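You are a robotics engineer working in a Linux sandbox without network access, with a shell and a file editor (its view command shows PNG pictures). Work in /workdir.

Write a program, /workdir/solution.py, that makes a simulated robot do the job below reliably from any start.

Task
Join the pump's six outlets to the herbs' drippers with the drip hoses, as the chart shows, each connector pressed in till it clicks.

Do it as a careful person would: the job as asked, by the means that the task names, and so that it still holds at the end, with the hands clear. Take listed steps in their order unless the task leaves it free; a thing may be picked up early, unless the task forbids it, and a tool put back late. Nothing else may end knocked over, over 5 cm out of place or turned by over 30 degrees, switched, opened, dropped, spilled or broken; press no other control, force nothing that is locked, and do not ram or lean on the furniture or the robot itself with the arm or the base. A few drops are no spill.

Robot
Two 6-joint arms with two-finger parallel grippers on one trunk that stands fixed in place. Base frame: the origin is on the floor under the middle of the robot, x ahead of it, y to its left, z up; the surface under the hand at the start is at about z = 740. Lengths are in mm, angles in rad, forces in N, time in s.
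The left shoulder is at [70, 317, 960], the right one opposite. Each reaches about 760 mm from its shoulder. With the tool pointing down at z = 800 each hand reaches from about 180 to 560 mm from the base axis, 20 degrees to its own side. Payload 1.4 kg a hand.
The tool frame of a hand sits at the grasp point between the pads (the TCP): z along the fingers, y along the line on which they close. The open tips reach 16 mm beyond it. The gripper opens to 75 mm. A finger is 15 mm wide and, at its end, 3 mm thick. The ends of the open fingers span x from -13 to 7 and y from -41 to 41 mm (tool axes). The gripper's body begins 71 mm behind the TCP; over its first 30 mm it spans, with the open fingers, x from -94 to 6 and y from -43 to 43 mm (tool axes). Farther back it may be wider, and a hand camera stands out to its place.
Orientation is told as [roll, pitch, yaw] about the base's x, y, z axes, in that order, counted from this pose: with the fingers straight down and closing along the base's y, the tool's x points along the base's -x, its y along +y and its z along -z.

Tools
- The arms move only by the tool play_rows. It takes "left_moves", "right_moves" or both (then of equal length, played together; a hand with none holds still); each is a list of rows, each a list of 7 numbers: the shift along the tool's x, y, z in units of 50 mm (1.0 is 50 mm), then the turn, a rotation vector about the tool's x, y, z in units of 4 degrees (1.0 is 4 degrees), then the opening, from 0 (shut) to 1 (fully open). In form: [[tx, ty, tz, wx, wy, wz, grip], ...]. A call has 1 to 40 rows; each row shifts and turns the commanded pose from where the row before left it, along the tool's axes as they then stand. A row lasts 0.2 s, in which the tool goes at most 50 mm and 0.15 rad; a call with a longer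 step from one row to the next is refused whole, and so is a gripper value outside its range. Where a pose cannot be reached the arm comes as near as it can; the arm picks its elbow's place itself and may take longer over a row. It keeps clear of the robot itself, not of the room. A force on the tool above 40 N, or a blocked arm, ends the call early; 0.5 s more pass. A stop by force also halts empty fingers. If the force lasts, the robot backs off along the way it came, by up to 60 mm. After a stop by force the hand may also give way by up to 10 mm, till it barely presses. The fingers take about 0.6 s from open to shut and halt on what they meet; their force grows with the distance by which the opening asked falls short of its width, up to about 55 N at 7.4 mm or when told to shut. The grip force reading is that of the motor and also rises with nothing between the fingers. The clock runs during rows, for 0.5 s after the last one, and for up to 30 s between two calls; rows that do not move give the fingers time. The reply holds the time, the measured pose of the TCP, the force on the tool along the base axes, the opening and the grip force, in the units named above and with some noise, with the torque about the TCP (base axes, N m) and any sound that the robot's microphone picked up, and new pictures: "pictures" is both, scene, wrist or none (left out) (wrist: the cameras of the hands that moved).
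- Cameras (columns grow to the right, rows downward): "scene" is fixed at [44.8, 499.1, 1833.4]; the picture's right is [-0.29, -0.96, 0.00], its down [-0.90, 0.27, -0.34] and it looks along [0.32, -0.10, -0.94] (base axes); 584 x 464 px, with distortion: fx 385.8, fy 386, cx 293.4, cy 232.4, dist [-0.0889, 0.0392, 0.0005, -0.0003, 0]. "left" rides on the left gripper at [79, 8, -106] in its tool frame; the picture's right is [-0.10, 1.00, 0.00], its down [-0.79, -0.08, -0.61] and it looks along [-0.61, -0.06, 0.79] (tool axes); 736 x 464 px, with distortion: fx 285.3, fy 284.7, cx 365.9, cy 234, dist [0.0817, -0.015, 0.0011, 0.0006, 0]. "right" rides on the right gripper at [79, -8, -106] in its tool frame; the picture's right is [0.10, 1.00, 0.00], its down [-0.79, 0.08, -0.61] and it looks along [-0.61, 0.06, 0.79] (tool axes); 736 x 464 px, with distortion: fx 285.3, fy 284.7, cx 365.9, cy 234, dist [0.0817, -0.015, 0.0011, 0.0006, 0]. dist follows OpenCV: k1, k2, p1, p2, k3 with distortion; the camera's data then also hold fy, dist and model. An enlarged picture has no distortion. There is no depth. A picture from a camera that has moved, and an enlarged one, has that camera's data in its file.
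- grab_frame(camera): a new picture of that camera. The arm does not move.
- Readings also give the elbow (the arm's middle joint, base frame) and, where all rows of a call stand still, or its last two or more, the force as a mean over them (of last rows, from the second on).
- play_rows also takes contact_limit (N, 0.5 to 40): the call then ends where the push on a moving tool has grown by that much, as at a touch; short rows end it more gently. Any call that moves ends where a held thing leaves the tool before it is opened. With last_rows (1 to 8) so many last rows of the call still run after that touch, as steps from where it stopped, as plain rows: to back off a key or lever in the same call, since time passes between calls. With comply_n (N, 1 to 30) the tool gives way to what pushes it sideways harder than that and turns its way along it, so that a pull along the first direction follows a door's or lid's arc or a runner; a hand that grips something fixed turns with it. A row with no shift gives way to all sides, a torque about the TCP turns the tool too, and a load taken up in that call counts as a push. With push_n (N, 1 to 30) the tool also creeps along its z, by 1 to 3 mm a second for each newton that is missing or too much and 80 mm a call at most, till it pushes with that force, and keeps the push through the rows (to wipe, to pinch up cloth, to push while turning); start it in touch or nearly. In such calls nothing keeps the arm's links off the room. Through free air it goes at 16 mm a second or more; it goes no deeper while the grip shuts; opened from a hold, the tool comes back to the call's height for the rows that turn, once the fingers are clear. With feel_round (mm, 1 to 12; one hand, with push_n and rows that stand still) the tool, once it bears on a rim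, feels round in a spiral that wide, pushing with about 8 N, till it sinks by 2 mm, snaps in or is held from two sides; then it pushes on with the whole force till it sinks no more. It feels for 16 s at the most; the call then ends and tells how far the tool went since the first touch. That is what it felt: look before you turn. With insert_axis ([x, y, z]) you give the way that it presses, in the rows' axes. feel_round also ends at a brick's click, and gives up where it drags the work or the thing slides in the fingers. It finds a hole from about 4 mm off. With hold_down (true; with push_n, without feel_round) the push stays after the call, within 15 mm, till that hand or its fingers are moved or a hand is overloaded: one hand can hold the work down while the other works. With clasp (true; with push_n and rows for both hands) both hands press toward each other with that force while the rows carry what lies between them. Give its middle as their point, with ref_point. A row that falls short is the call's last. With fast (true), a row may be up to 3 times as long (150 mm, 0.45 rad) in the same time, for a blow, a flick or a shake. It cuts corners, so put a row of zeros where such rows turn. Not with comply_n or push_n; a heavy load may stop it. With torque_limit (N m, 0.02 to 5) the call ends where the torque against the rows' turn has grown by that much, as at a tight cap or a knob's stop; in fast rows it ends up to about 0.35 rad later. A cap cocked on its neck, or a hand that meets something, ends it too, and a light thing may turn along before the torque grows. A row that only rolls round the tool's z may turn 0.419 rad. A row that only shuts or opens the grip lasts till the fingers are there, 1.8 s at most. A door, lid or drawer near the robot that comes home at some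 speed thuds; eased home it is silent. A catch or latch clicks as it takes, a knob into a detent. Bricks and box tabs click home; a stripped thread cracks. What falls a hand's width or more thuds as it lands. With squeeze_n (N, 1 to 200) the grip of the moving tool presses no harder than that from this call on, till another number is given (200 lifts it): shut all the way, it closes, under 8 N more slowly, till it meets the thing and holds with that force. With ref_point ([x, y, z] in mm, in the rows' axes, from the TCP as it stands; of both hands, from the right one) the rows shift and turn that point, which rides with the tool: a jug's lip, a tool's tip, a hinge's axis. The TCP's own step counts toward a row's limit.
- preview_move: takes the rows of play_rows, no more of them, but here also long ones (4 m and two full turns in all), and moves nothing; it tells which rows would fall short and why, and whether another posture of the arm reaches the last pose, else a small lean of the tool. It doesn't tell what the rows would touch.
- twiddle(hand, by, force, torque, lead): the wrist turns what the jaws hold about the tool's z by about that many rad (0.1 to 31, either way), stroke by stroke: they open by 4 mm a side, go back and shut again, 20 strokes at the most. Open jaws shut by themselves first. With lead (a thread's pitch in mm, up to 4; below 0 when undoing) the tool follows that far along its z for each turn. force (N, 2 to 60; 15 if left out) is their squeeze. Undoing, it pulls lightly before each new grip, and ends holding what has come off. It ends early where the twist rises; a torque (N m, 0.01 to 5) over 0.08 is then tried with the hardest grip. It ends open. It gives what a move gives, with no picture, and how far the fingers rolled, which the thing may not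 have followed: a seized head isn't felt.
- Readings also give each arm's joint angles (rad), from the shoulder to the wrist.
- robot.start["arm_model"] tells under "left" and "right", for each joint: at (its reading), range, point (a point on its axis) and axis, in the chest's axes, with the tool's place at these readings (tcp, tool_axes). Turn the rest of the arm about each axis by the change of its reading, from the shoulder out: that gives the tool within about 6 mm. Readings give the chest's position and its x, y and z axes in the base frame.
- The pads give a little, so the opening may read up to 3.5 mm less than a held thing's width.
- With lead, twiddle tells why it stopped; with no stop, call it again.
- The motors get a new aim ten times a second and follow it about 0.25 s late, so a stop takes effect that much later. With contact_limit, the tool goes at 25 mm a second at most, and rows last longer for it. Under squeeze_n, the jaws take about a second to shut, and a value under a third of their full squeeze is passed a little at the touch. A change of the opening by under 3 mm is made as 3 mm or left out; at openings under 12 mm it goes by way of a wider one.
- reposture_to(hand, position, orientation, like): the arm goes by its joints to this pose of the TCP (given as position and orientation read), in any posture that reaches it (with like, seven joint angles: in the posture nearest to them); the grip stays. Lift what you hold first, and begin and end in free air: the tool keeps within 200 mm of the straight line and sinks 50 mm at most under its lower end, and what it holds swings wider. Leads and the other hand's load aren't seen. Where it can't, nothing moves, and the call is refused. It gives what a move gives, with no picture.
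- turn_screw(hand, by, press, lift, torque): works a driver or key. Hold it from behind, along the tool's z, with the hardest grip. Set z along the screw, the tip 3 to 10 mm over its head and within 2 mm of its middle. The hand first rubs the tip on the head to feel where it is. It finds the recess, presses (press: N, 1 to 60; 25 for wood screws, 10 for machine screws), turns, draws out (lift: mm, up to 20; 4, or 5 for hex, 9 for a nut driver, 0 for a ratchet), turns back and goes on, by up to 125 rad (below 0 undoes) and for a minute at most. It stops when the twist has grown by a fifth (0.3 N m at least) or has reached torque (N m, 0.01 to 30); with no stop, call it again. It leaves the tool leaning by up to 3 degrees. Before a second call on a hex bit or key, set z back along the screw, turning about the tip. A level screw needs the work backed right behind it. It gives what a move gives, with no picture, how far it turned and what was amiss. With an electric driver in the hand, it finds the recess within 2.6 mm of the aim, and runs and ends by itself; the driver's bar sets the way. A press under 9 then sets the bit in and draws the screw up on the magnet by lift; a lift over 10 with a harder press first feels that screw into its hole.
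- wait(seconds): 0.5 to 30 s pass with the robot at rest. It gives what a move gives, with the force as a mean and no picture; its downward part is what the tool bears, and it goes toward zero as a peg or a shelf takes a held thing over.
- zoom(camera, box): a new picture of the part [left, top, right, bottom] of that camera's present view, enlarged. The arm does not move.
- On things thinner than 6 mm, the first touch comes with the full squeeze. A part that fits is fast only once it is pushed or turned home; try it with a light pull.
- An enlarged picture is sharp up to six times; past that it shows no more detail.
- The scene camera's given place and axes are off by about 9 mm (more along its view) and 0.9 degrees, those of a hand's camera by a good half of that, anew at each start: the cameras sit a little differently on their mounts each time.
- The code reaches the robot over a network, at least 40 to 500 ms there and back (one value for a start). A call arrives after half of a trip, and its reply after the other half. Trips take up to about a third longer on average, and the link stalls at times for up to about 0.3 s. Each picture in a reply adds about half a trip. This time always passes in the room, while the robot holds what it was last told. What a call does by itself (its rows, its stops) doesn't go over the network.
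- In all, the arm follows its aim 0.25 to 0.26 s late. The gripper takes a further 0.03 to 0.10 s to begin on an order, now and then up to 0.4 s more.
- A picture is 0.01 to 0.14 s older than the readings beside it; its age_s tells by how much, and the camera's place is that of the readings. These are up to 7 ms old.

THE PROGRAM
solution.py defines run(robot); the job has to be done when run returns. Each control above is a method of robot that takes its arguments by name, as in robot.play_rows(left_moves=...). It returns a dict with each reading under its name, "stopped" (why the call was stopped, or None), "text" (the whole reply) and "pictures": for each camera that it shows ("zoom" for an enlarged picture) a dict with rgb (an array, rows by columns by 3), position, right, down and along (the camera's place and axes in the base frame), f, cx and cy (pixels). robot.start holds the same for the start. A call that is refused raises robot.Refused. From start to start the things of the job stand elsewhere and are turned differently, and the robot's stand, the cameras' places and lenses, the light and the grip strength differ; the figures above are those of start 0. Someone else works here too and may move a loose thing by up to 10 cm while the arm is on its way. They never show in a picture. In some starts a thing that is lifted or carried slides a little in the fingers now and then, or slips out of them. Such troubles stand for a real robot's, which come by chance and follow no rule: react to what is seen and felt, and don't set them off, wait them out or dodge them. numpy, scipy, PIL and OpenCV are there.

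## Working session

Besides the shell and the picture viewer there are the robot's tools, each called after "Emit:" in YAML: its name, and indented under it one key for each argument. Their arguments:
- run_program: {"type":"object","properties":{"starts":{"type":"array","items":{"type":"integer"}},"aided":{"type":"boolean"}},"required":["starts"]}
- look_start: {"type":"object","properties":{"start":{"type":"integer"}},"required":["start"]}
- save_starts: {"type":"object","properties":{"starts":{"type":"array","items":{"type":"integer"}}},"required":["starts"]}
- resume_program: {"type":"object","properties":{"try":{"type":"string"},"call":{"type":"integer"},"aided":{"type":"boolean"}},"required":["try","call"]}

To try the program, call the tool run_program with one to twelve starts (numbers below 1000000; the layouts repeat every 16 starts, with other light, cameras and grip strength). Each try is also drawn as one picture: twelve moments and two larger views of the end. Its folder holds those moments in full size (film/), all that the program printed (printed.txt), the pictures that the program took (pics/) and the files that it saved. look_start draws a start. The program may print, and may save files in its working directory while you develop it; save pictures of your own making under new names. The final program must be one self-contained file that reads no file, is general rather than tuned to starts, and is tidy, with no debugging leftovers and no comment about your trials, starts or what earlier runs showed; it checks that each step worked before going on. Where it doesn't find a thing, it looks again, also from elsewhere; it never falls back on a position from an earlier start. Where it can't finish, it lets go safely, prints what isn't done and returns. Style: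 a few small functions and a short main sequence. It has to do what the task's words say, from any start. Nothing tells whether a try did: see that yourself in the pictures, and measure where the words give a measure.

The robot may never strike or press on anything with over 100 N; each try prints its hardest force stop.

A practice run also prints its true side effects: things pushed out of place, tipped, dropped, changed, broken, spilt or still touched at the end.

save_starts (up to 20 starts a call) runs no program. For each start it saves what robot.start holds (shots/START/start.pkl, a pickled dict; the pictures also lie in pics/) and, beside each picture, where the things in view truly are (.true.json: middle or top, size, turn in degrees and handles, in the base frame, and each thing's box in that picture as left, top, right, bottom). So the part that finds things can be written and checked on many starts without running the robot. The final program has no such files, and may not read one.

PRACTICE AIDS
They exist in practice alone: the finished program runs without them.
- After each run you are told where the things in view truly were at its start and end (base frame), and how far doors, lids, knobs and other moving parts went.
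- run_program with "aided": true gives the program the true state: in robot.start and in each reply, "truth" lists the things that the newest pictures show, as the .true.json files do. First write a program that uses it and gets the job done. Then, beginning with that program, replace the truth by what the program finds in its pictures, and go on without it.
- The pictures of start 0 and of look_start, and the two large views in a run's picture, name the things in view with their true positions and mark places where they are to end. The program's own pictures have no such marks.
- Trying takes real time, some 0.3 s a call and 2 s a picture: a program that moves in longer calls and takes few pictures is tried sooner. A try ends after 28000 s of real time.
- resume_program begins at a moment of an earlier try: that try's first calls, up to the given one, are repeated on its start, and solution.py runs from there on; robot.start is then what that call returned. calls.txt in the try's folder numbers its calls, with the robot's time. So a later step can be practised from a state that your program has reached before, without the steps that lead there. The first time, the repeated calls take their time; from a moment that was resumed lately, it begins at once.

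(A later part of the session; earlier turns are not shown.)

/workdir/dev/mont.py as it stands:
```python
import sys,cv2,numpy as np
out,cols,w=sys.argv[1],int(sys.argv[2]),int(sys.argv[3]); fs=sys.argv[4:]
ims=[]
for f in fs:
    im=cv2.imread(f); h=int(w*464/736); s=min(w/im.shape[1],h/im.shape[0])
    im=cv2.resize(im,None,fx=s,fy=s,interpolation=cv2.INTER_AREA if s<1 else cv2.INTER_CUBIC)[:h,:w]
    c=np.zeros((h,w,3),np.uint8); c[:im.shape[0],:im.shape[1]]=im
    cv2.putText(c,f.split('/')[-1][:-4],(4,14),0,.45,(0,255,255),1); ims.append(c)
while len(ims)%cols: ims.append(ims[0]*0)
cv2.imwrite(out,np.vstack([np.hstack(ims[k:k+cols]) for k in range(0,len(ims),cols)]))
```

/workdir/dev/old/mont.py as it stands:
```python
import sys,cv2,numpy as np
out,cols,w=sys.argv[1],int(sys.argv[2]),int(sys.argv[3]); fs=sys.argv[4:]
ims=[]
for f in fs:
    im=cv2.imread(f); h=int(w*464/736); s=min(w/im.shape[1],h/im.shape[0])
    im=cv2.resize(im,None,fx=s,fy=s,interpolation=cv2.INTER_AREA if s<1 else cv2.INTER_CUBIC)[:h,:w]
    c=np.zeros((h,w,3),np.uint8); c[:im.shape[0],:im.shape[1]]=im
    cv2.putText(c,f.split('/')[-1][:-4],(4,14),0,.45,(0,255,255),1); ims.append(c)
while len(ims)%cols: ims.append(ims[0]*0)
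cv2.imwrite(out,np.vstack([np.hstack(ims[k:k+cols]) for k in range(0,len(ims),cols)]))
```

```bash
cd /workdir && sed -n '/^\[123\]/,/^\[165\]/p' runs/024_start6/log.txt | sed 's/  */ /g; s/ t [0-9.]* [0-9]* cmd//' | cut -c1-120; sed -n '/^\[131\]/,/^\[137\]/p' runs/024_start10/log.txt | sed 's/  */ /g'| cut -c1-130;  python3 dev/mont.py tmp/m.jpg 3 560 runs/024_start3/d0095.jpg runs/024_start3/d0105.jpg runs/024_start3/d0122.jpg runs/024_start6/d0115.jpg $(ls runs/024_start10/d0*.jpg | tail -1) $(ls runs/024_start6/film/* | tail -1); ls runs/024_start6/film/
```

```text
[123] L [332.1 570. 851. ] err [ 0.7 -12.6 1.2] [-3. -0.2 0.4] F [ 2.9 -2. 1.5] w 12.6 
[123] poke from [ 0.19 -0.35 1.91]
[124] L [332.2 569.8 848. ] err [ 0.1 -13.3 2.6] [-3.2 -0. 0.3] F [ 0.7 -2.9 2.8] w 12.6 
[124] at [-0.4 -1.32 0.31] 1.3
[125] L [332.2 569.8 846.8] err [ 0.1 -12.6 2.8] [-3.1 -0.1 0.2] F [ 1. -3.3 3.5] w 12.6 
[125] at [-0.39 -0.59 -0.69] 2.0
[126] L [332.2 569.8 845.6] err [ 0.2 -12.4 2.7] [-3.1 -0.2 0.3] F [-1.5 -5.2 5.9] w 12.6 
[126] at [-0.23 -0.41 -1.98] 4.4
[127] L [332.3 569.7 844.4] err [ 0.2 -12.5 3.4] [-3.2 -0.1 0.3] F [ 0.4 -3.4 6.6] w 12.6 
[127] at [-0.14 -0.64 -2.48] 5.1
[128] L [332.3 569.7 843.2] err [ 0.4 -13.1 3.7] [-3.1 -0.3 0.3] F [-1.9 -4.2 8.5] w 12.6 
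[128] at [ 0.15 -1.18 -3.38] 7.1
[129] L [332.4 569.6 842. ] err [ -0.1 -13. 3.9] [-3.2 -0.4 0.2] F [ 0.9 -2.7 8.9] w 12.6 
[129] at [-0.22 -1.25 -4.37] 7.4
[130] L [332.4 569.6 840.8] err [ -0.1 -12.8 4.8] [-3.3 -0.3 0.3] F [-1.8 -5.4 9.4] w 12.6 
[130] at [-0.23 -1.1 -4.66] 7.9
[131] L [332.2 568.7 839.4] err [ 0.3 -12.2 5.4] [-3.2 -0.4 0.3] F [ 0.6 -1.8 12.7] w 12.6 
[132] L [332.4 568.3 837.9] err [ 0.3 -12.1 6.2] [-3.1 -0.5 0.4] F [-0.4 -0.8 14.9] w 12.6 
[133] L [332.4 568. 836.4] err [ 0.7 -11.9 7.1] [-3.1 -0.5 0.4] F [-1.2 -2.1 17.7] w 12.6 
[134] L [332.4 567.6 834.9] err [ 0.9 -11.8 8.2] [-3.2 -0.6 0.4] F [-0.9 -1.1 20.3] w 12.6 
[135] L [332.4 567.3 833.4] err [ 0.7 -11.7 9.2] [-2.9 -0.8 0.4] F [-1.4 -1.7 22.8] w 12.6 
[136] L [332.3 566.8 831.9] err [ 0.7 -11.2 10.4] [-2.9 -0.8 0.4] F [-2.4 -1.6 25. ] w 12.6 
[137] L [332.1 566.4 830.4] err [ 1.1 -11.3 11.6] [-2.8 -0.8 0.4] F [-3. -3.2 26.5] w 12.6 
[138] L [331.8 565.7 828.9] err [ 0.5 -11.1 10.9] [-2.8 -0.8 0.5] F [-3.5 -3.3 27.6] w 12.6 
[139] L [331.5 565. 827.5] err [ 1. -11. 11.3] [-2.9 -0.8 0.5] F [-3.2 -2.5 27.4] w 12.6 
[140] L [331.2 564.5 826. ] err [ 1.2 -11. 12.1] [-2.8 -0.9 0.4] F [-2.7 -2.6 27.6] w 12.6 
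[141] L [330.9 563.9 824.5] err [ 1.1 -10.9 12.6] [-2.9 -0.9 0.5] F [-3.9 -2.1 29.6] w 12.6 
[142] L [330.5 563.3 823. ] err [ 1.2 -10.7 13.9] [-2.8 -0.9 0.5] F [-3.3 -2.8 29.7] w 12.6 
[143] L [330.2 562.7 821.5] err [ 1.6 -10.6 14.4] [-3. -0.9 0.8] F [-4.9 -3.4 30.8] w 12.6 
[144] L [329.6 562. 820. ] err [ 2.4 -10.7 14.3] [-3. -1. 0.9] F [-3.3 -2.1 32.9] w 12.6 
[145] L [332. 551.3 833.3] err [3.3 0.5 7.4] [-0. -1.1 0.1] F [-0.8 1.9 17. ] w 12.6 
[146] L [332. 551.3 833.3] err [5.7 5.3 7.7] [ 1.1 -1.3 -0.3] F [-1.5 0.4 14.8] w 25.6 
[147] L [332. 551.3 833.3] err [3.6 0.7 7.4] [-0.3 -0.8 0.1] F [-2.3 -0.8 13.9] w 12.6 
[148] L [331.8 551. 831.8] err [3.8 0.9 8.6] [-0.3 -0.8 0.1] F [-1.9 -0.1 18.3] w 12.6 
[149] L [331.6 550.9 830.3] err [3.8 0.7 9.6] [-0. -0.9 0.1] F [-1.8 0.7 22.2] w 12.6 
[150] L [331.5 550.8 828.8] err [ 3.7 1. 11. ] [-0. -0.9 0.1] F [-0.7 -0.5 23.7] w 12.6 
[151] L [331.6 550.5 827.3] err [ 3.5 0.6 11.6] [-0.1 -0.9 0.2] F [-3.7 -0.1 26.2] w 12.6 
[152] L [331.2 550.3 825.8] err [ 2.7 -0.2 11.5] [-0.3 -0.7 0.3] F [-2.6 -1.3 27.8] w 12.6 
[153] L [330.9 549.9 824.3] err [ 2.4 -0.4 10.7] [-0.5 -0.6 0.4] F [-2.7 -1.1 27.9] w 12.6 
[154] L [330.7 549.6 822.8] err [ 2.2 -0.4 11.6] [-0.5 -0.6 0.4] F [-3.1 -0.2 29.9] w 12.6 
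[155] L [330.4 549.3 821.3] err [ 2.5 -0.2 12.9] [-0.5 -0.6 0.4] F [-3.2 -0.3 32. ] w 12.6 
[156] L [332.9 549.1 833.2] err [2.8 2.4 7.4] [ 0.2 -1. 0.5] F [-3. -0.7 14.9] w 12.6 
[157] L [332.9 549.1 833.2] err [4.9 6.8 7.8] [ 1.5 -1.3 0.4] F [-1.4 2. 15.1] w 25.6 
[158] L [332.9 549.1 833.2] err [3.1 2.1 7.3] [ 0.5 -0.8 0.5] F [-1.9 -0.6 17.5] w 12.6 
[159] L [332.8 548.8 831.7] err [3.3 2.3 8.7] [ 0.5 -0.8 0.5] F [-2.1 1.4 18.8] w 12.6 
[160] L [332.6 548.9 830.2] err [3.2 2.4 9.5] [ 0.6 -0.8 0.5] F [-2.9 0.2 23.7] w 12.6 
[161] L [332.3 548.7 828.7] err [ 3.3 2.5 10.9] [ 0.8 -1. 0.5] F [-2.2 0.4 23. ] w 12.6 
[162] L [332.1 548.6 827.2] err [ 3.6 2.7 12.3] [ 0.7 -0.9 0.4] F [-4. -2. 22.9] w 12.6 
[163] L [331.7 548.1 825.7] err [ 3.2 1.6 12. ] [ 0.5 -0.6 0.5] F [-4. 0. 27.3] w 12.6 
[164] L [331.2 547.9 824.2] err [ 3.1 1.3 12.5] [ 0.5 -0.6 0.5] F [-3.9 0.5 27.6] w 12.6 
[165] L [330.8 547.8 822.7] err [ 2.7 1.3 12.3] [ 0.3 -0.5 0.5] F [-2.5 -1.1 27.6] w 12.6 
[131] R t 174.6 2 cmd [324.6 -80.8 758. ] err [1.3 1.5 1.3] [ 0.5 0.1 -0.2] F [-0.9 -1. 8.3] w 12.8 
[132] R t 175.6 2 cmd [326.1 -76.1 757.3] err [-0.8 -1.3 1.7] [-0.1 0.7 -0.1] F [-4.3 -5.3 12.9] w 12.8 
[133] R t 177.3 6 cmd [326.1 -76.1 757.3] err [-0.8 -1.2 1.6] [-0.2 0.7 -0.1] F [-4.2 -6.4 14.5] w 12.8 
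[134] R t 179.1 6 cmd [326.1 -76.1 757.3] err [-0.8 -1.2 1.6] [-0.2 0.7 -0.1] F [-3.3 -6.2 13.2] w 12.8 
[135] R t 180.8 6 cmd [326.1 -76.1 757.3] err [-0.7 -1.2 1.9] [-0.2 0.7 -0.1] F [-2.9 -4.5 11.3] w 12.8 
[136] R t 182.0 2 cmd [326.1 -76.1 757.3] err [-0.7 -1.2 1.6] [-0.2 0.6 -0.3] F [-2.4 -3.8 14.3] w 12.5 
[137] R t 183.2 2 cmd [326.1 -76.1 757.3] err [-2.9 -0.6 1.9] [-0.2 1. -0.1] F [-3.4 -3.6 12.9] w 26.2 
00_0s.png
01_19s.png
02_36s.png
03_59s.png
04_78s.png
05_97s.png
06_116s.png
07_140s.png
08_165s.png
09_205s.png
10_242s.png
11_280s.png
```

View /workdir/tmp/m.jpg

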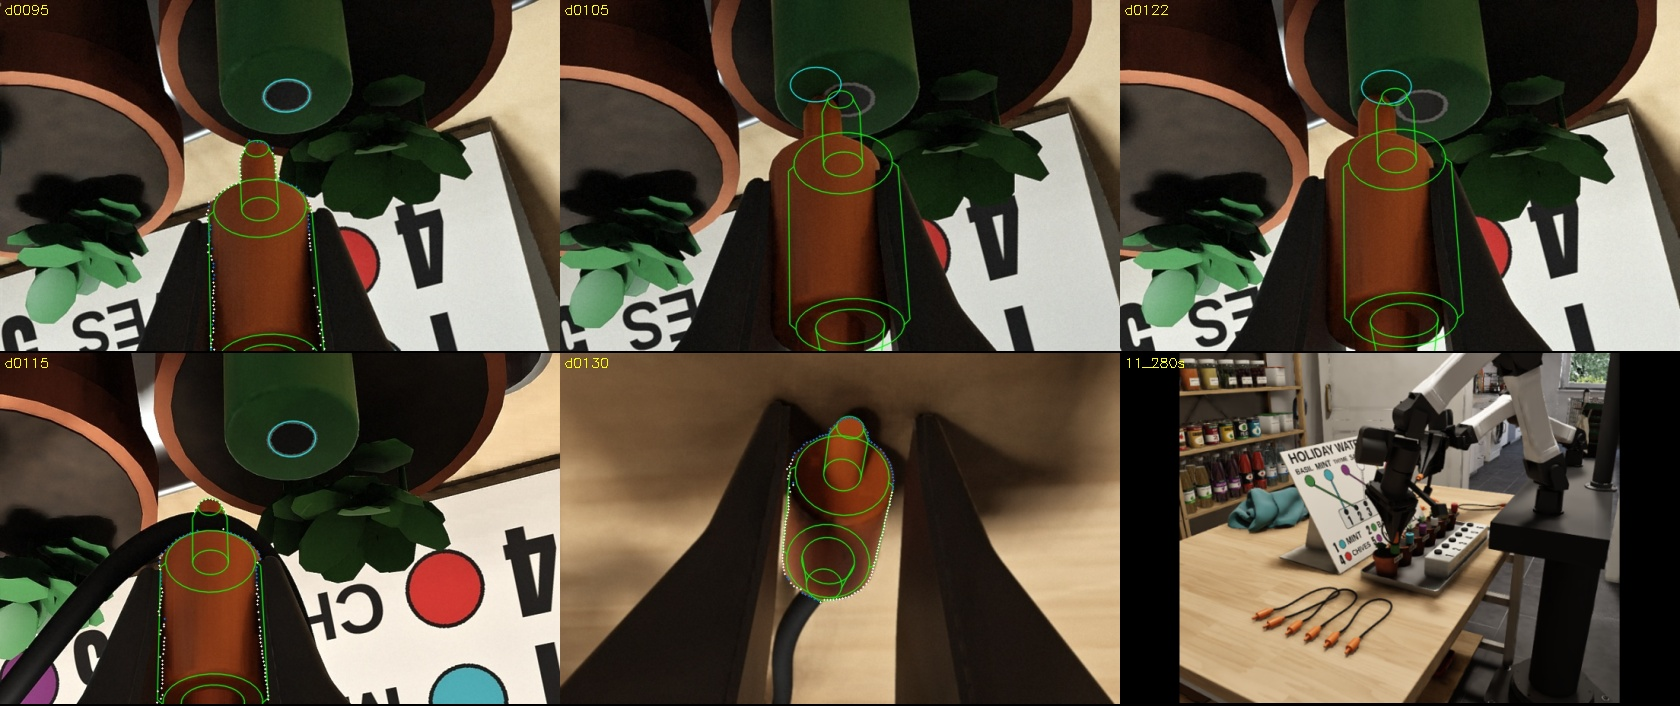

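```bash
cd /workdir && wc -l dev/*.py && cat mk.sh lg.sh
```

```text
  148 dev/arm.py
   80 dev/arm_old.py
   25 dev/ba0.py
  114 dev/con.py
   56 dev/dbg.py
   29 dev/e1.py
   28 dev/e10.py
   25 dev/e11.py
   30 dev/e12.py
   14 dev/e13.py
   15 dev/e14.py
   26 dev/e15.py
   19 dev/e2.py
   21 dev/e3.py
   20 dev/e4.py
   27 dev/e5.py
   16 dev/e6.py
   16 dev/e7.py
   14 dev/e8.py
   26 dev/e9.py
  215 dev/job.py
   30 dev/kin.py
   10 dev/mont.py
    9 dev/off.py
  239 dev/sk.py
    8 dev/t1.py
   10 dev/t10.py
   10 dev/t11.py
   12 dev/t2.py
    9 dev/t3.py
   14 dev/t4.py
   20 dev/t5.py
    7 dev/t6.py
   12 dev/t7.py
    9 dev/t8.py
   12 dev/t9.py
   10 dev/t_ik.py
   13 dev/t_tip.py
   80 dev/tray.py
   32 dev/util.py
   49 dev/vis.py
 1559 total
#!/bin/bash
cd /workdir; cat dev/arm.py dev/vis.py dev/con.py dev/tray.py dev/sk.py "$@" dev/dbg.py > solution.py; python3 -m pyflakes solution.py 2>/dev/null; python3 -c "compile(open('solution.py').read(),'s','exec')"
#!/bin/bash
# lg.sh run [from [to]] : log without plain moves
awk -v a=${2:-0} -v b=${3:-99999} '{ if (match($0,/^\[[0-9]+\]/)) n=substr($0,2,RLENGTH-2)+0; if (n>=a && n<=b) print }' /workdir/runs/$1/log.txt | grep -av "^\[[0-9]*\] [LR] t .*w [0-9.]*  *$" | grep -av "^  \|^\[[0-9]*\]    at\|^$" | sed 's/array//g; s/np.float64//g; s/  */ /g; s/ out of reach, approached as far as the arm can//' | cut -c1-${W:-230}
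```

```bash
cd /workdir && cat dev/arm.py dev/vis.py
```

```text
from functools import cached_property
from itertools import product

import cv2
import numpy as np
from scipy.ndimage import gaussian_filter1d
from scipy.optimize import least_squares
from scipy.spatial.transform import Rotation as Rot

UP = np.array([0.0, 0.0, 1.0])
DOWN = np.diag([-1.0, 1.0, -1.0])
CAMERA = np.array([88.0, 0, -118])
def rv(v): return Rot.from_rotvec(v).as_matrix()
def rlog(R): return Rot.from_matrix(R).as_rotvec()
def unit(v): return np.asarray(v, float) / np.linalg.norm(v)
def ori(yaw, tilt=0, lean=0):
    """yaw 0: camera toward the robot; tilt>0: camera on top"""
    return Rot.from_euler('ZXY', [yaw, lean, tilt], degrees=True).as_matrix() @ DOWN

class Kin:
    def __init__(s, m, chest):
        P = np.array(m['point']) + chest; A = np.array(m['axis']); q = np.array(m['at'])
        R = np.array(m['tool_axes']).T
        s.sign = np.sign(A[0, 2]); s.base = np.r_[P[0, :2], P[1, 2]]
        s.r0 = np.linalg.norm(P[1] - s.base)
        W = P[6] + A[6] * (A[6] @ (P[5] - P[6]))
        s.L = [np.linalg.norm(v) for v in (P[3] - P[1], P[4] - P[3], W - P[4])]
        s.crank = q[1] + q[3] - np.arccos((P[4, 2] - P[3, 2]) / s.L[1])
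        s.w = R.T @ (W - np.array(m['tcp']) - chest)
        s.lo, s.hi = np.delete(np.array(m['range']), 2, 0).T
    def fk(s, q):
        a = np.array([q[1], q[1] + q[2] - s.crank, q[1] + q[2] + q[3]]); az = s.sign * q[0]
        r = s.r0 + np.sin(a) @ s.L
        R = rv(UP * az) @ Rot.from_euler('YXZ', [a[2], s.sign * (q[4] - np.pi / 2), s.sign * q[5]]).as_matrix()
        return s.base + [r * np.cos(az), r * np.sin(az), np.cos(a) @ s.L] - R @ s.w, R
    def ik(s, p, R):
        W = p + R @ s.w - s.base; az = np.arctan2(W[1], W[0])
        th, ph, ps = Rot.from_matrix(rv(-UP * az) @ R).as_euler('YXZ'); th %= 2 * np.pi
        r, z = np.hypot(*W[:2]) - s.r0 - s.L[2] * np.sin(th), W[2] - s.L[2] * np.cos(th)
        c = (r * r + z * z - s.L[0] ** 2 - s.L[1] ** 2) / (2 * s.L[0] * s.L[1])
        e = np.arccos(np.clip(c, -1, 1))
        q1 = np.arctan2(r, z) - np.arctan2(s.L[1] * np.sin(e), s.L[0] + s.L[1] * np.cos(e))
        return np.array([s.sign * az, q1, e + s.crank, th - q1 - e - s.crank, np.pi / 2 + s.sign * ph, s.sign * ps])
    def margin(s, p, R):
        q = s.ik(np.asarray(p, float), R)
        return min((q - s.lo).min(), (s.hi - q).min(), q[2] - s.crank - 0.3)


class Trouble(Exception):
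    """A step did not work."""


class Arm(Kin):
    def __init__(s, robot, name):
        super().__init__(robot.start['arm_model'][name], np.array(robot.start['chest position']))
        s.robot, s.name = robot, name
        s.read(robot.start); s.p, s.R = s.pm, s.Rm; s.g = s.width
        s.lens = View(robot.start['pictures'].get(name) or robot.grab_frame(camera=name)['pictures'][name])
        s.lens.pos, s.lens.R = s.Rm.T @ (s.lens.pos - s.pm), s.Rm.T @ s.lens.R
        s.offset, s.tint, s.held = np.zeros(3), 1.0, None

    def read(s, r):
        s.pm = np.array(r[s.name + '_position']); s.Rm = Rot.from_euler('xyz', r[s.name + '_orientation']).as_matrix() @ DOWN
        s.width = r[s.name + '_grip_width']; s.force = np.array(r[s.name + '_force'])

    def row(s, p, R):
        row = np.r_[s.R.T @ (p - s.p) / 50, np.degrees(rlog(s.R.T @ R)) / 4, np.clip(s.g / 75, 0, 1)]
        s.p, s.R = p, R
        return row.tolist()

    def route(s, *stops, step=35):
        """Go through the poses in straight lines, or by the joints where a line is out of reach."""
        poses = [(s.p, s.R)]
        for stop in stops:
            leg = straight(poses[-1], stop, row_count(poses[-1], stop, step))
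            if min(s.margin(*pose) for pose in leg) < 0.01 < s.margin(*stop):
                a, b = s.ik(*poses[-1]), s.ik(*stop)
                leg = [s.fk(q) for q in np.linspace(a, b, int(np.abs(b - a).sum() / 0.07) + 2)]
            poses += leg
        return play({s: poses[1:]})

    def line(s, p, R=None, step=35):
        return s.route((p, s.R if R is None else R), step=step)

    def camera_room(s, p, R):
        """How far the hand camera stays from the robot's own platform and shoulder."""
        c = p + R @ CAMERA
        return min(max(c[0] - 180, c[2] - 890, abs(c[1]) - 450), np.hypot(*(c - s.base)[:2]) - 85)

    def settle(s, p, R=None, step=35, within=0.8):
        s.line(p, R, step)
        for _ in range(3):
            if np.linalg.norm(s.pm - p) < within:
                break
            play({s: [(p + 0.15 * k * UP, s.R) for k in (1, 2, 3, 2, 1, 0)]})

    def grip(s, g):
        s.g = g
        if g:
            s.held = None
        return play({s: [(s.p, s.R)] * 2})

    def look(s):
        return View(s.robot.grab_frame(camera=s.name)['pictures'][s.name], s.Rm @ s.offset, s.tint)

    def zoom(s, P, radius):
        X = s.Rm.T @ (P - s.pm) - s.offset
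        size = np.array(s.lens.rgb.shape[1::-1])
        half = size * np.clip(radius * s.lens.f[1] / ((X - s.lens.pos) @ s.lens.R[:, 2]) / size[1], 1 / 12, 0.45)
        mid = np.clip(s.lens.project(X), half, size - half)
        r = s.robot.zoom(camera=s.name, box=[int(x) for x in np.r_[mid - half, mid + half]])
        if s.name + '_position' in r: s.read(r)
        return View(r['pictures']['zoom'], s.Rm @ s.offset, s.tint)

    def to_tool(s, face, axis): return s.Rm.T @ (face - s.pm), s.Rm.T @ axis
    def to_base(s, face, axis): return s.pm + s.Rm @ face, s.Rm @ axis


def row_count(a, b, step):
    return int(max(np.linalg.norm(b[0] - a[0]) / step, np.linalg.norm(rlog(a[1].T @ b[1])) / 0.12) - 1e-6) + 1


def straight(a, b, n):
    turn = rlog(a[1].T @ b[1])
    return [(a[0] + (b[0] - a[0]) * k / n, a[1] @ rv(turn * k / n)) for k in range(1, n + 1)]


def together(goals):
    n = max(row_count((hand.p, hand.R), goal, 30) for hand, goal in goals.items())
    play({hand: straight((hand.p, hand.R), goal, n) for hand, goal in goals.items()})


def play(plans):
    """Take each hand through its poses; raises Trouble if that is cut short or something is lost on the way."""
    first = next(iter(plans))
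    for k in range(0, len(plans[first]), 40):
        reply = first.robot.play_rows(**{hand.name + '_moves': [hand.row(*pose) for pose in poses[k:k + 40]] for hand, poses in plans.items()})
        trouble = reply['stopped']
        for hand in plans:
            hand.read(reply)
            if reply['stopped'] or np.linalg.norm(hand.pm - hand.p) > 25:
                hand.p, hand.R = hand.pm, hand.Rm
                trouble = trouble or f'the {hand.name} hand fell short'
            if hand.held and hand.width < 1.5:
                hand.held, trouble = None, f'a connector slipped from the {hand.name} hand'
        if trouble:
            raise Trouble(trouble)
    return reply


class View:
    """A picture with its camera's place."""

    def __init__(s, pic, shift=0.0, tint=1.0):
        s.tint = tint
        s.rgb = np.ascontiguousarray(pic['rgb'], dtype=np.float32)
        s.pos = np.array(pic['position'], float) + shift
        s.R = Rot.from_matrix(np.array([pic['right'], pic['down'], pic['along']]).T).as_matrix()
        s.f = np.array([pic['f'], pic.get('fy', pic['f'])])
        s.c = np.array([pic['cx'], pic['cy']])
        s.dist = np.array(pic.get('dist', np.zeros(5)), float)

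    @cached_property
    def orange(s):
        return orangeness(s.rgb, s.tint)

    def scale(s, P):
        """Pixels per mm at P."""
        return s.f[0] / max((P - s.pos) @ s.R[:, 2], 30)

    def project(s, P):
        X = (np.asarray(P, float) - s.pos) @ s.R
        xy = np.clip(X[..., :2] / np.maximum(X[..., 2:], 1e-3), -50, 50)
        x, y = xy[..., 0], xy[..., 1]
        k1, k2, p1, p2 = s.dist[:4]
        rr = np.minimum(x * x + y * y, 3.0)
        k = 1 + k1 * rr + k2 * rr * rr + 2 * (p1 * y + p2 * x)
        return np.stack([x * k + p2 * rr, y * k + p1 * rr], -1) * s.f + s.c

    def rays(s, uv):
        xy = ((np.asarray(uv, float) - s.c) / s.f).reshape(-1, 1, 2)
        xy = cv2.undistortPoints(xy, np.eye(3), s.dist).reshape(-1, 2)
        d = np.c_[xy, np.ones(len(xy))] @ s.R.T
        return d / np.linalg.norm(d, axis=1, keepdims=True)

    def sample(s, P, image=None, outside=0.0):
        uv = s.project(P).astype(np.float32)
        return cv2.remap(s.rgb if image is None else image, uv[..., 0], uv[..., 1], cv2.INTER_LINEAR, borderValue=(outside,) * 3)


def blur(image, sigma):
    return cv2.GaussianBlur(np.float32(image), (0, 0), sigma)


def plane(origin, u, v, us, vs):
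    """Grid of points: rows go along u, columns along v."""
    return np.asarray(origin, float) + np.multiply.outer(us, u)[:, None] + np.multiply.outer(vs, v)[None]
```

```bash
cd /workdir && cat dev/con.py dev/tray.py
```

```text
# Rings (place along the axis, radius) of the connector's convex parts; 0 is the body's front face.
SHAPE = [np.array(part) for part in ([(-24, 6.3), (-23.3, 7), (-0.7, 7), (0, 6.3)],
                                     [(0, 2.5), (8.8, 2.5), (11, 1.7)],
                                     [(-32, 2.8), (-24, 4.0)])]
ANGLES = np.linspace(0, np.pi, 25)


def orangeness(rgb, tint):
    """About 1 on a connector, 0.3 on the table and 0.6 in its shadows."""
    r, g, b = cv2.split(blur(rgb, 0.8))
    strength = (r - g) / (tint * np.interp(r, [0, 40, 80, 150, 200, 235, 255], [11, 18, 35, 52, 53, 44, 34]))
    hue = (r - g) / (np.abs(r - b) + 6)
    return np.float32((np.clip(strength / 3.2, 0, 0.55) + np.clip(1.5 * hue - 0.45, 0, 0.55)) * np.clip(9.2 - 10 * hue, 0, 1))


def silhouette(view, face, axis):
    u = unit(np.cross(axis, face - view.pos))
    turn = np.linspace(0, 2 * np.pi, 41)
    ring = np.outer(np.cos(turn), u) + np.outer(np.sin(turn), np.cross(axis, u))
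    mask = np.zeros(view.rgb.shape[:2], np.uint8)
    for part in SHAPE:
        uv = view.project(np.vstack([face + s * axis + r * ring for s, r in part]))
        cv2.fillConvexPoly(mask, cv2.convexHull(np.int32(uv * 16)), 1, shift=4)
    return mask


def edges(view, mask, reach):
    """Rays through the orange edges within reach pixels of the mask's outline, which of them border on something dark,
    and how many places were searched."""
    contours = cv2.findContours(mask, cv2.RETR_EXTERNAL, cv2.CHAIN_APPROX_NONE)[0]
    if not contours:
        return np.zeros((0, 3)), np.zeros(0, bool), 1
    uv = max(contours, key=len)[:, 0].astype(float)
    normal = gaussian_filter1d(uv, 1.5, 0, order=1, mode='wrap')[:, ::-1] * [-1, 1]
    normal /= np.linalg.norm(normal, axis=1, keepdims=True) + 1e-9
    w = int(np.clip(len(uv) / 40, 4, 9))
    uv, normal = uv[::len(uv) // 160 + 1], normal[::len(uv) // 160 + 1]
    t = np.arange(-int(2 * reach) - w, int(2 * reach) + w + 1) / 2
    x, y = np.float32(uv[:, None] + t[:, None] * normal[:, None]).transpose(2, 0, 1)
    level, colour = (cv2.remap(image, x, y, cv2.INTER_LINEAR, borderMode=cv2.BORDER_REPLICATE) for image in (view.orange, view.rgb))
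    inner, outer = level[:, :-2 * w], level[:, 2 * w:]
    drop = (np.clip(inner, 0.45, 1.1) - np.clip(outer, 0.45, 1.1)) * (1 - 0.3 * (t[w:-w] / reach) ** 2)
    k, best = np.arange(len(uv)), drop.argmax(1)
    colour = colour[k[:, None], best[:, None] + np.arange(2 * w + 1)]
    inside, outside = colour[:, :2].mean(1), colour[:, -2:].mean(1)
    share = np.einsum('ijk,ik->ij', colour - outside[:, None], inside - outside) / (((inside - outside) ** 2).sum(1, keepdims=True) + 1)
    uv = uv + normal * (t[best] - 0.25 + np.clip(share, 0, 1).sum(1) / 2)[:, None]
    seen = drop[k, best] > 0.13
    return view.rays(uv)[seen], (outside[:, 0] < 0.45 * inside[:, 0])[seen], len(uv)


def clearance(eye, rays, face, axis):
    """By how much each ray passes outside the connector."""
    cos = rays @ axis
    along = axis - cos[:, None] * rays
    sin = np.linalg.norm(along, axis=1) + 1e-9
    along /= sin[:, None]
    u, v = along @ (eye - face), np.abs(np.cross(rays, along) @ (eye - face))
    reach = np.outer(u, np.cos(ANGLES)) + np.outer(v, np.sin(ANGLES))
    length, girth = np.outer(sin, np.cos(ANGLES)), np.hypot(np.outer(cos, np.cos(ANGLES)), np.sin(ANGLES))
    return np.min([(reach - np.max([s * length + r * girth for s, r in part], 0)).max(1) for part in SHAPE], 0)


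def align(view, face, axis, reach):
    """Shift the connector across the line of sight, by up to reach mm, onto the best matching orange patch."""
    mid = face - 11 * axis
    scale = view.scale(mid)
    k = min(1.0, 1.5 / scale)
    level, mask = (cv2.resize(np.float32(a), None, fx=k, fy=k, interpolation=cv2.INTER_AREA) for a in (np.clip(view.orange - 0.55, 0, 0.35), silhouette(view, face, axis)))
    n = int(reach * scale * k) + 1
    score = cv2.matchTemplate(np.pad(level, n), mask - 0.8 * blur(mask, 4 * scale * k), cv2.TM_CCORR)
    score *= 1 - 0.35 * (np.hypot(*np.mgrid[-n:n + 1, -n:n + 1]) / n)
    uv = view.project(mid) + (np.array(cv2.minMaxLoc(score)[3]) - n) / k
    return face - mid + view.pos + np.linalg.norm(mid - view.pos) * view.rays(uv)[0]


def fit_connector(view, face, axis, prior, reaches=(3, 2, 1, 0.5)):
    """Refine a connector's pose on its outline; also gives the share of the outline that is borne out."""
    scale = view.scale(face)
    noise = max(0.15, 0.5 / scale)
    for reach in reaches:
        rays, dark, count = edges(view, silhouette(view, face, axis), max(2.0, reach * scale))
        if len(rays) < 10:
            return face, axis, 0.0
        u = unit(np.cross(axis, face - view.pos))
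        moves = np.block([[np.eye(3), np.zeros((3, 3))], [0.5 * u, 0.05 * u], [0.5 * np.cross(axis, u), 0.05 * np.cross(axis, u)]])
        def misfit(x): return np.r_[clearance(view.pos, rays, x[:3], unit(x[3:])), prior(x[:3], unit(x[3:]))]
        x, sigma = np.r_[face, axis], max(noise, reach / 3)
        for _ in range(5):
            r = misfit(x)
            d = r[:len(rays)]
            weight = np.ones(len(r))
            weight[:len(rays)] = np.where(dark & (d < -sigma), 0.2, 0.6) / np.hypot(sigma, d)
            J = np.array([misfit(x + 0.02 * move) - r for move in moves]).T / 0.02
            x = x - np.linalg.lstsq(J * weight[:, None], r * weight, rcond=None)[0] @ moves
        face, axis = x[:3], unit(x[3:])
    view.dbg = (rays, dark)
    return face, axis, np.sum(np.exp(-(d / (2.5 * noise)) ** 2)) / count


def find_fingertips(view, p, R, rgb):
    """Where the two fingertips seem to be, in the tool frame."""
    xs, tips = np.arange(-12, 24, 0.1), []
    for side in (-1, 1):
        ys = side * np.arange(14, 46, 0.1)
        grey = view.sample(plane(p + 16 * R[:, 2], R[:, 0], R[:, 1], xs, ys), blur(rgb[..., 0], 0.8), np.nan)
        low, high = np.nanpercentile(grey, [2, 75])
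        dark = cv2.morphologyEx(np.uint8(grey < low + 0.35 * (high - low)), cv2.MORPH_OPEN, np.ones((5, 5)))
        _, label, stats, _ = cv2.connectedComponentsWithStats(dark)
        i, j = np.nonzero(label == 1 + stats[1:, 4].argmax())
        tips.append([xs[i.max()], ys[j[i == i.max() - 15]].mean(), 16, (i == i.max() - 15).sum()/10])
    return np.array(tips)


# Mouths of the six outlets and the six drippers, each from left to right, in the planter's frame (back, left, up).
SOCKETS = np.array([(0, 100 - 40 * k, 0) for k in range(6)] + [(73.5, 165 - 66 * k, 21.5) for k in range(6)])


def find_pump(view):
    """Rough pose of the planter from the row of six dark outlets, and how clear the row is."""
    xs, ys = np.arange(140, 520), np.arange(40, 620)
    grey = blur(np.log(view.sample(plane((0, 0, TABLE + 56), *np.eye(3)[:2], xs, ys)).max(2) + 10), 1.5)
    r = np.hypot(*np.mgrid[-15:16, -15:16])
    spot = cv2.erode(grey, np.uint8(np.abs(r - 14) < 0.6)) - cv2.dilate(grey, np.uint8(r < 5))
    spot = cv2.dilate(np.clip(spot, 0, 0.4) + 0.05 * spot, np.ones((3, 3)))
    best = 0, None, None
    for yaw in np.radians(np.arange(-30, 31, 1.5)):
        for size in np.arange(0.88, 1.13, 0.03):
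            steps = np.int32(np.round(size * SOCKETS[:6] @ rv(yaw * UP).T))
            score = sum(np.roll(spot, -step[:2], (0, 1)) for step in steps) / 6
            i, j = np.unravel_index(score.argmax(), score.shape)
            if score[i, j] > best[0]:
                best = score[i, j], view.pos + ([xs[i], ys[j], TABLE + 56] - view.pos) / size, rv(yaw * UP)
    return best


def socket_scores(view, P, R, outlet, reach, hidden=None):
    """Map of how well a socket's mouth matches at the places round P, in the plane through P, and the map's step."""
    pixel = 1 / view.scale(P)
    step = max(0.12, pixel / 3, reach / 100)
    n, m = int(6.5 / step), int(reach / step) + 1
    span = np.arange(-n - m, n + m + 1) * step
    grid = plane(P, R[:, 0], R[:, 1], span, span)
    patch = np.log(view.sample(grid).mean(2) + 12)
    r = np.hypot(*np.mgrid[-n:n + 1, -n:n + 1]) * step
    model = blur(np.where(r < 2.9, 0, np.where(r < 3.65, 1, 0.2 if outlet else 0.75)), 0.9 * pixel / step)
    seen = np.ones_like(patch) if hidden is None else 1 - view.sample(grid, np.float32(hidden))
    disc = np.float32(r < 6.5)
    def total(a, b): return cv2.matchTemplate(seen * a, disc * b, cv2.TM_CCORR).astype(float)
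    patch -= patch.mean()
    count = total(1, 1) + 1e-3
    sp, sm = total(patch, 1), total(1, model)
    spread = (total(patch * patch, 1) - sp * sp / count + 1e-3 * count) * (total(1, model * model) - sm * sm / count)
    return (total(patch, model) - sp * sm / count) / np.sqrt(np.maximum(spread, 1e-6)) * np.minimum(1, 1.6 * count / disc.sum()), step


def find_socket(view, P, R, outlet, reach, hidden=None):
    """Middle of the socket's mouth near P, and how well it matches."""
    score, step = socket_scores(view, P, R, outlet, reach, hidden)
    m = len(score) // 2
    i, j = np.unravel_index(score[1:-1, 1:-1].argmax(), (2 * m - 1,) * 2)
    def peak(a): return np.clip((a[0] - a[2]) / min(2 * (a[0] + a[2] - 2 * a[1]), -1e-9), -1, 1)
    return P + step * R @ [i + 1 - m + peak(score[i:i + 3, j + 1]), j + 1 - m + peak(score[i + 1, j:j + 3]), 0], score[i + 1, j + 1]


def best_shift(view, places, R):
    """The shift of the whole planter at which most of its mouths show."""
    shifts = np.mgrid[-15:16, -15:16, -15:16].reshape(3, -1).T
    votes = 0
    for k, P in enumerate(places):
        score, step = socket_scores(view, P, R, k < 6, 30)
        score = np.pad(cv2.dilate(np.clip(score - 0.4, 0, 1) ** 2, np.ones((int(2 / step) | 1,) * 2)), 1)
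        sight = R.T @ (P - view.pos)
        seeming = (sight + shifts) * sight[2] / (sight[2] + shifts[:, 2:]) - sight
        i, j, _ = np.clip(np.int32(seeming / step + len(score) / 2), 0, len(score) - 1).T
        votes = votes + score[i, j]
    return R @ shifts[votes.argmax()]


def fit_planter(view, p, R):
    """Refine the planter's pose on the mouths in view; also gives the sockets that agree."""
    def places(x): return p + x[:3] + SOCKETS @ (rv(x[3:] / 200) @ R).T
    x = np.r_[best_shift(view, places(np.zeros(6)), R), 0, 0, 0]
    for reach in (4, 2):
        marks = [find_socket(view, P, rv(x[3:] / 200) @ R, k < 6, reach) for k, P in enumerate(places(x))]
        seen = np.nonzero([score > 0.55 for _, score in marks])[0]
        rays = np.array([unit(P - view.pos) for P, _ in marks])
        def miss(x): return np.cross(places(x) - view.pos, rays)[seen]
        for scale in (1, 0.3):
            x = least_squares(lambda x: np.r_[miss(x).ravel(), x[:3] / 100, x[3:] / 30], x, loss='cauchy', f_scale=scale).x
    view.dbg = marks, seen, np.linalg.norm(miss(x), axis=1)
    return p + x[:3], rv(x[3:] / 200) @ R, seen[np.linalg.norm(miss(x), axis=1) < 1]
```

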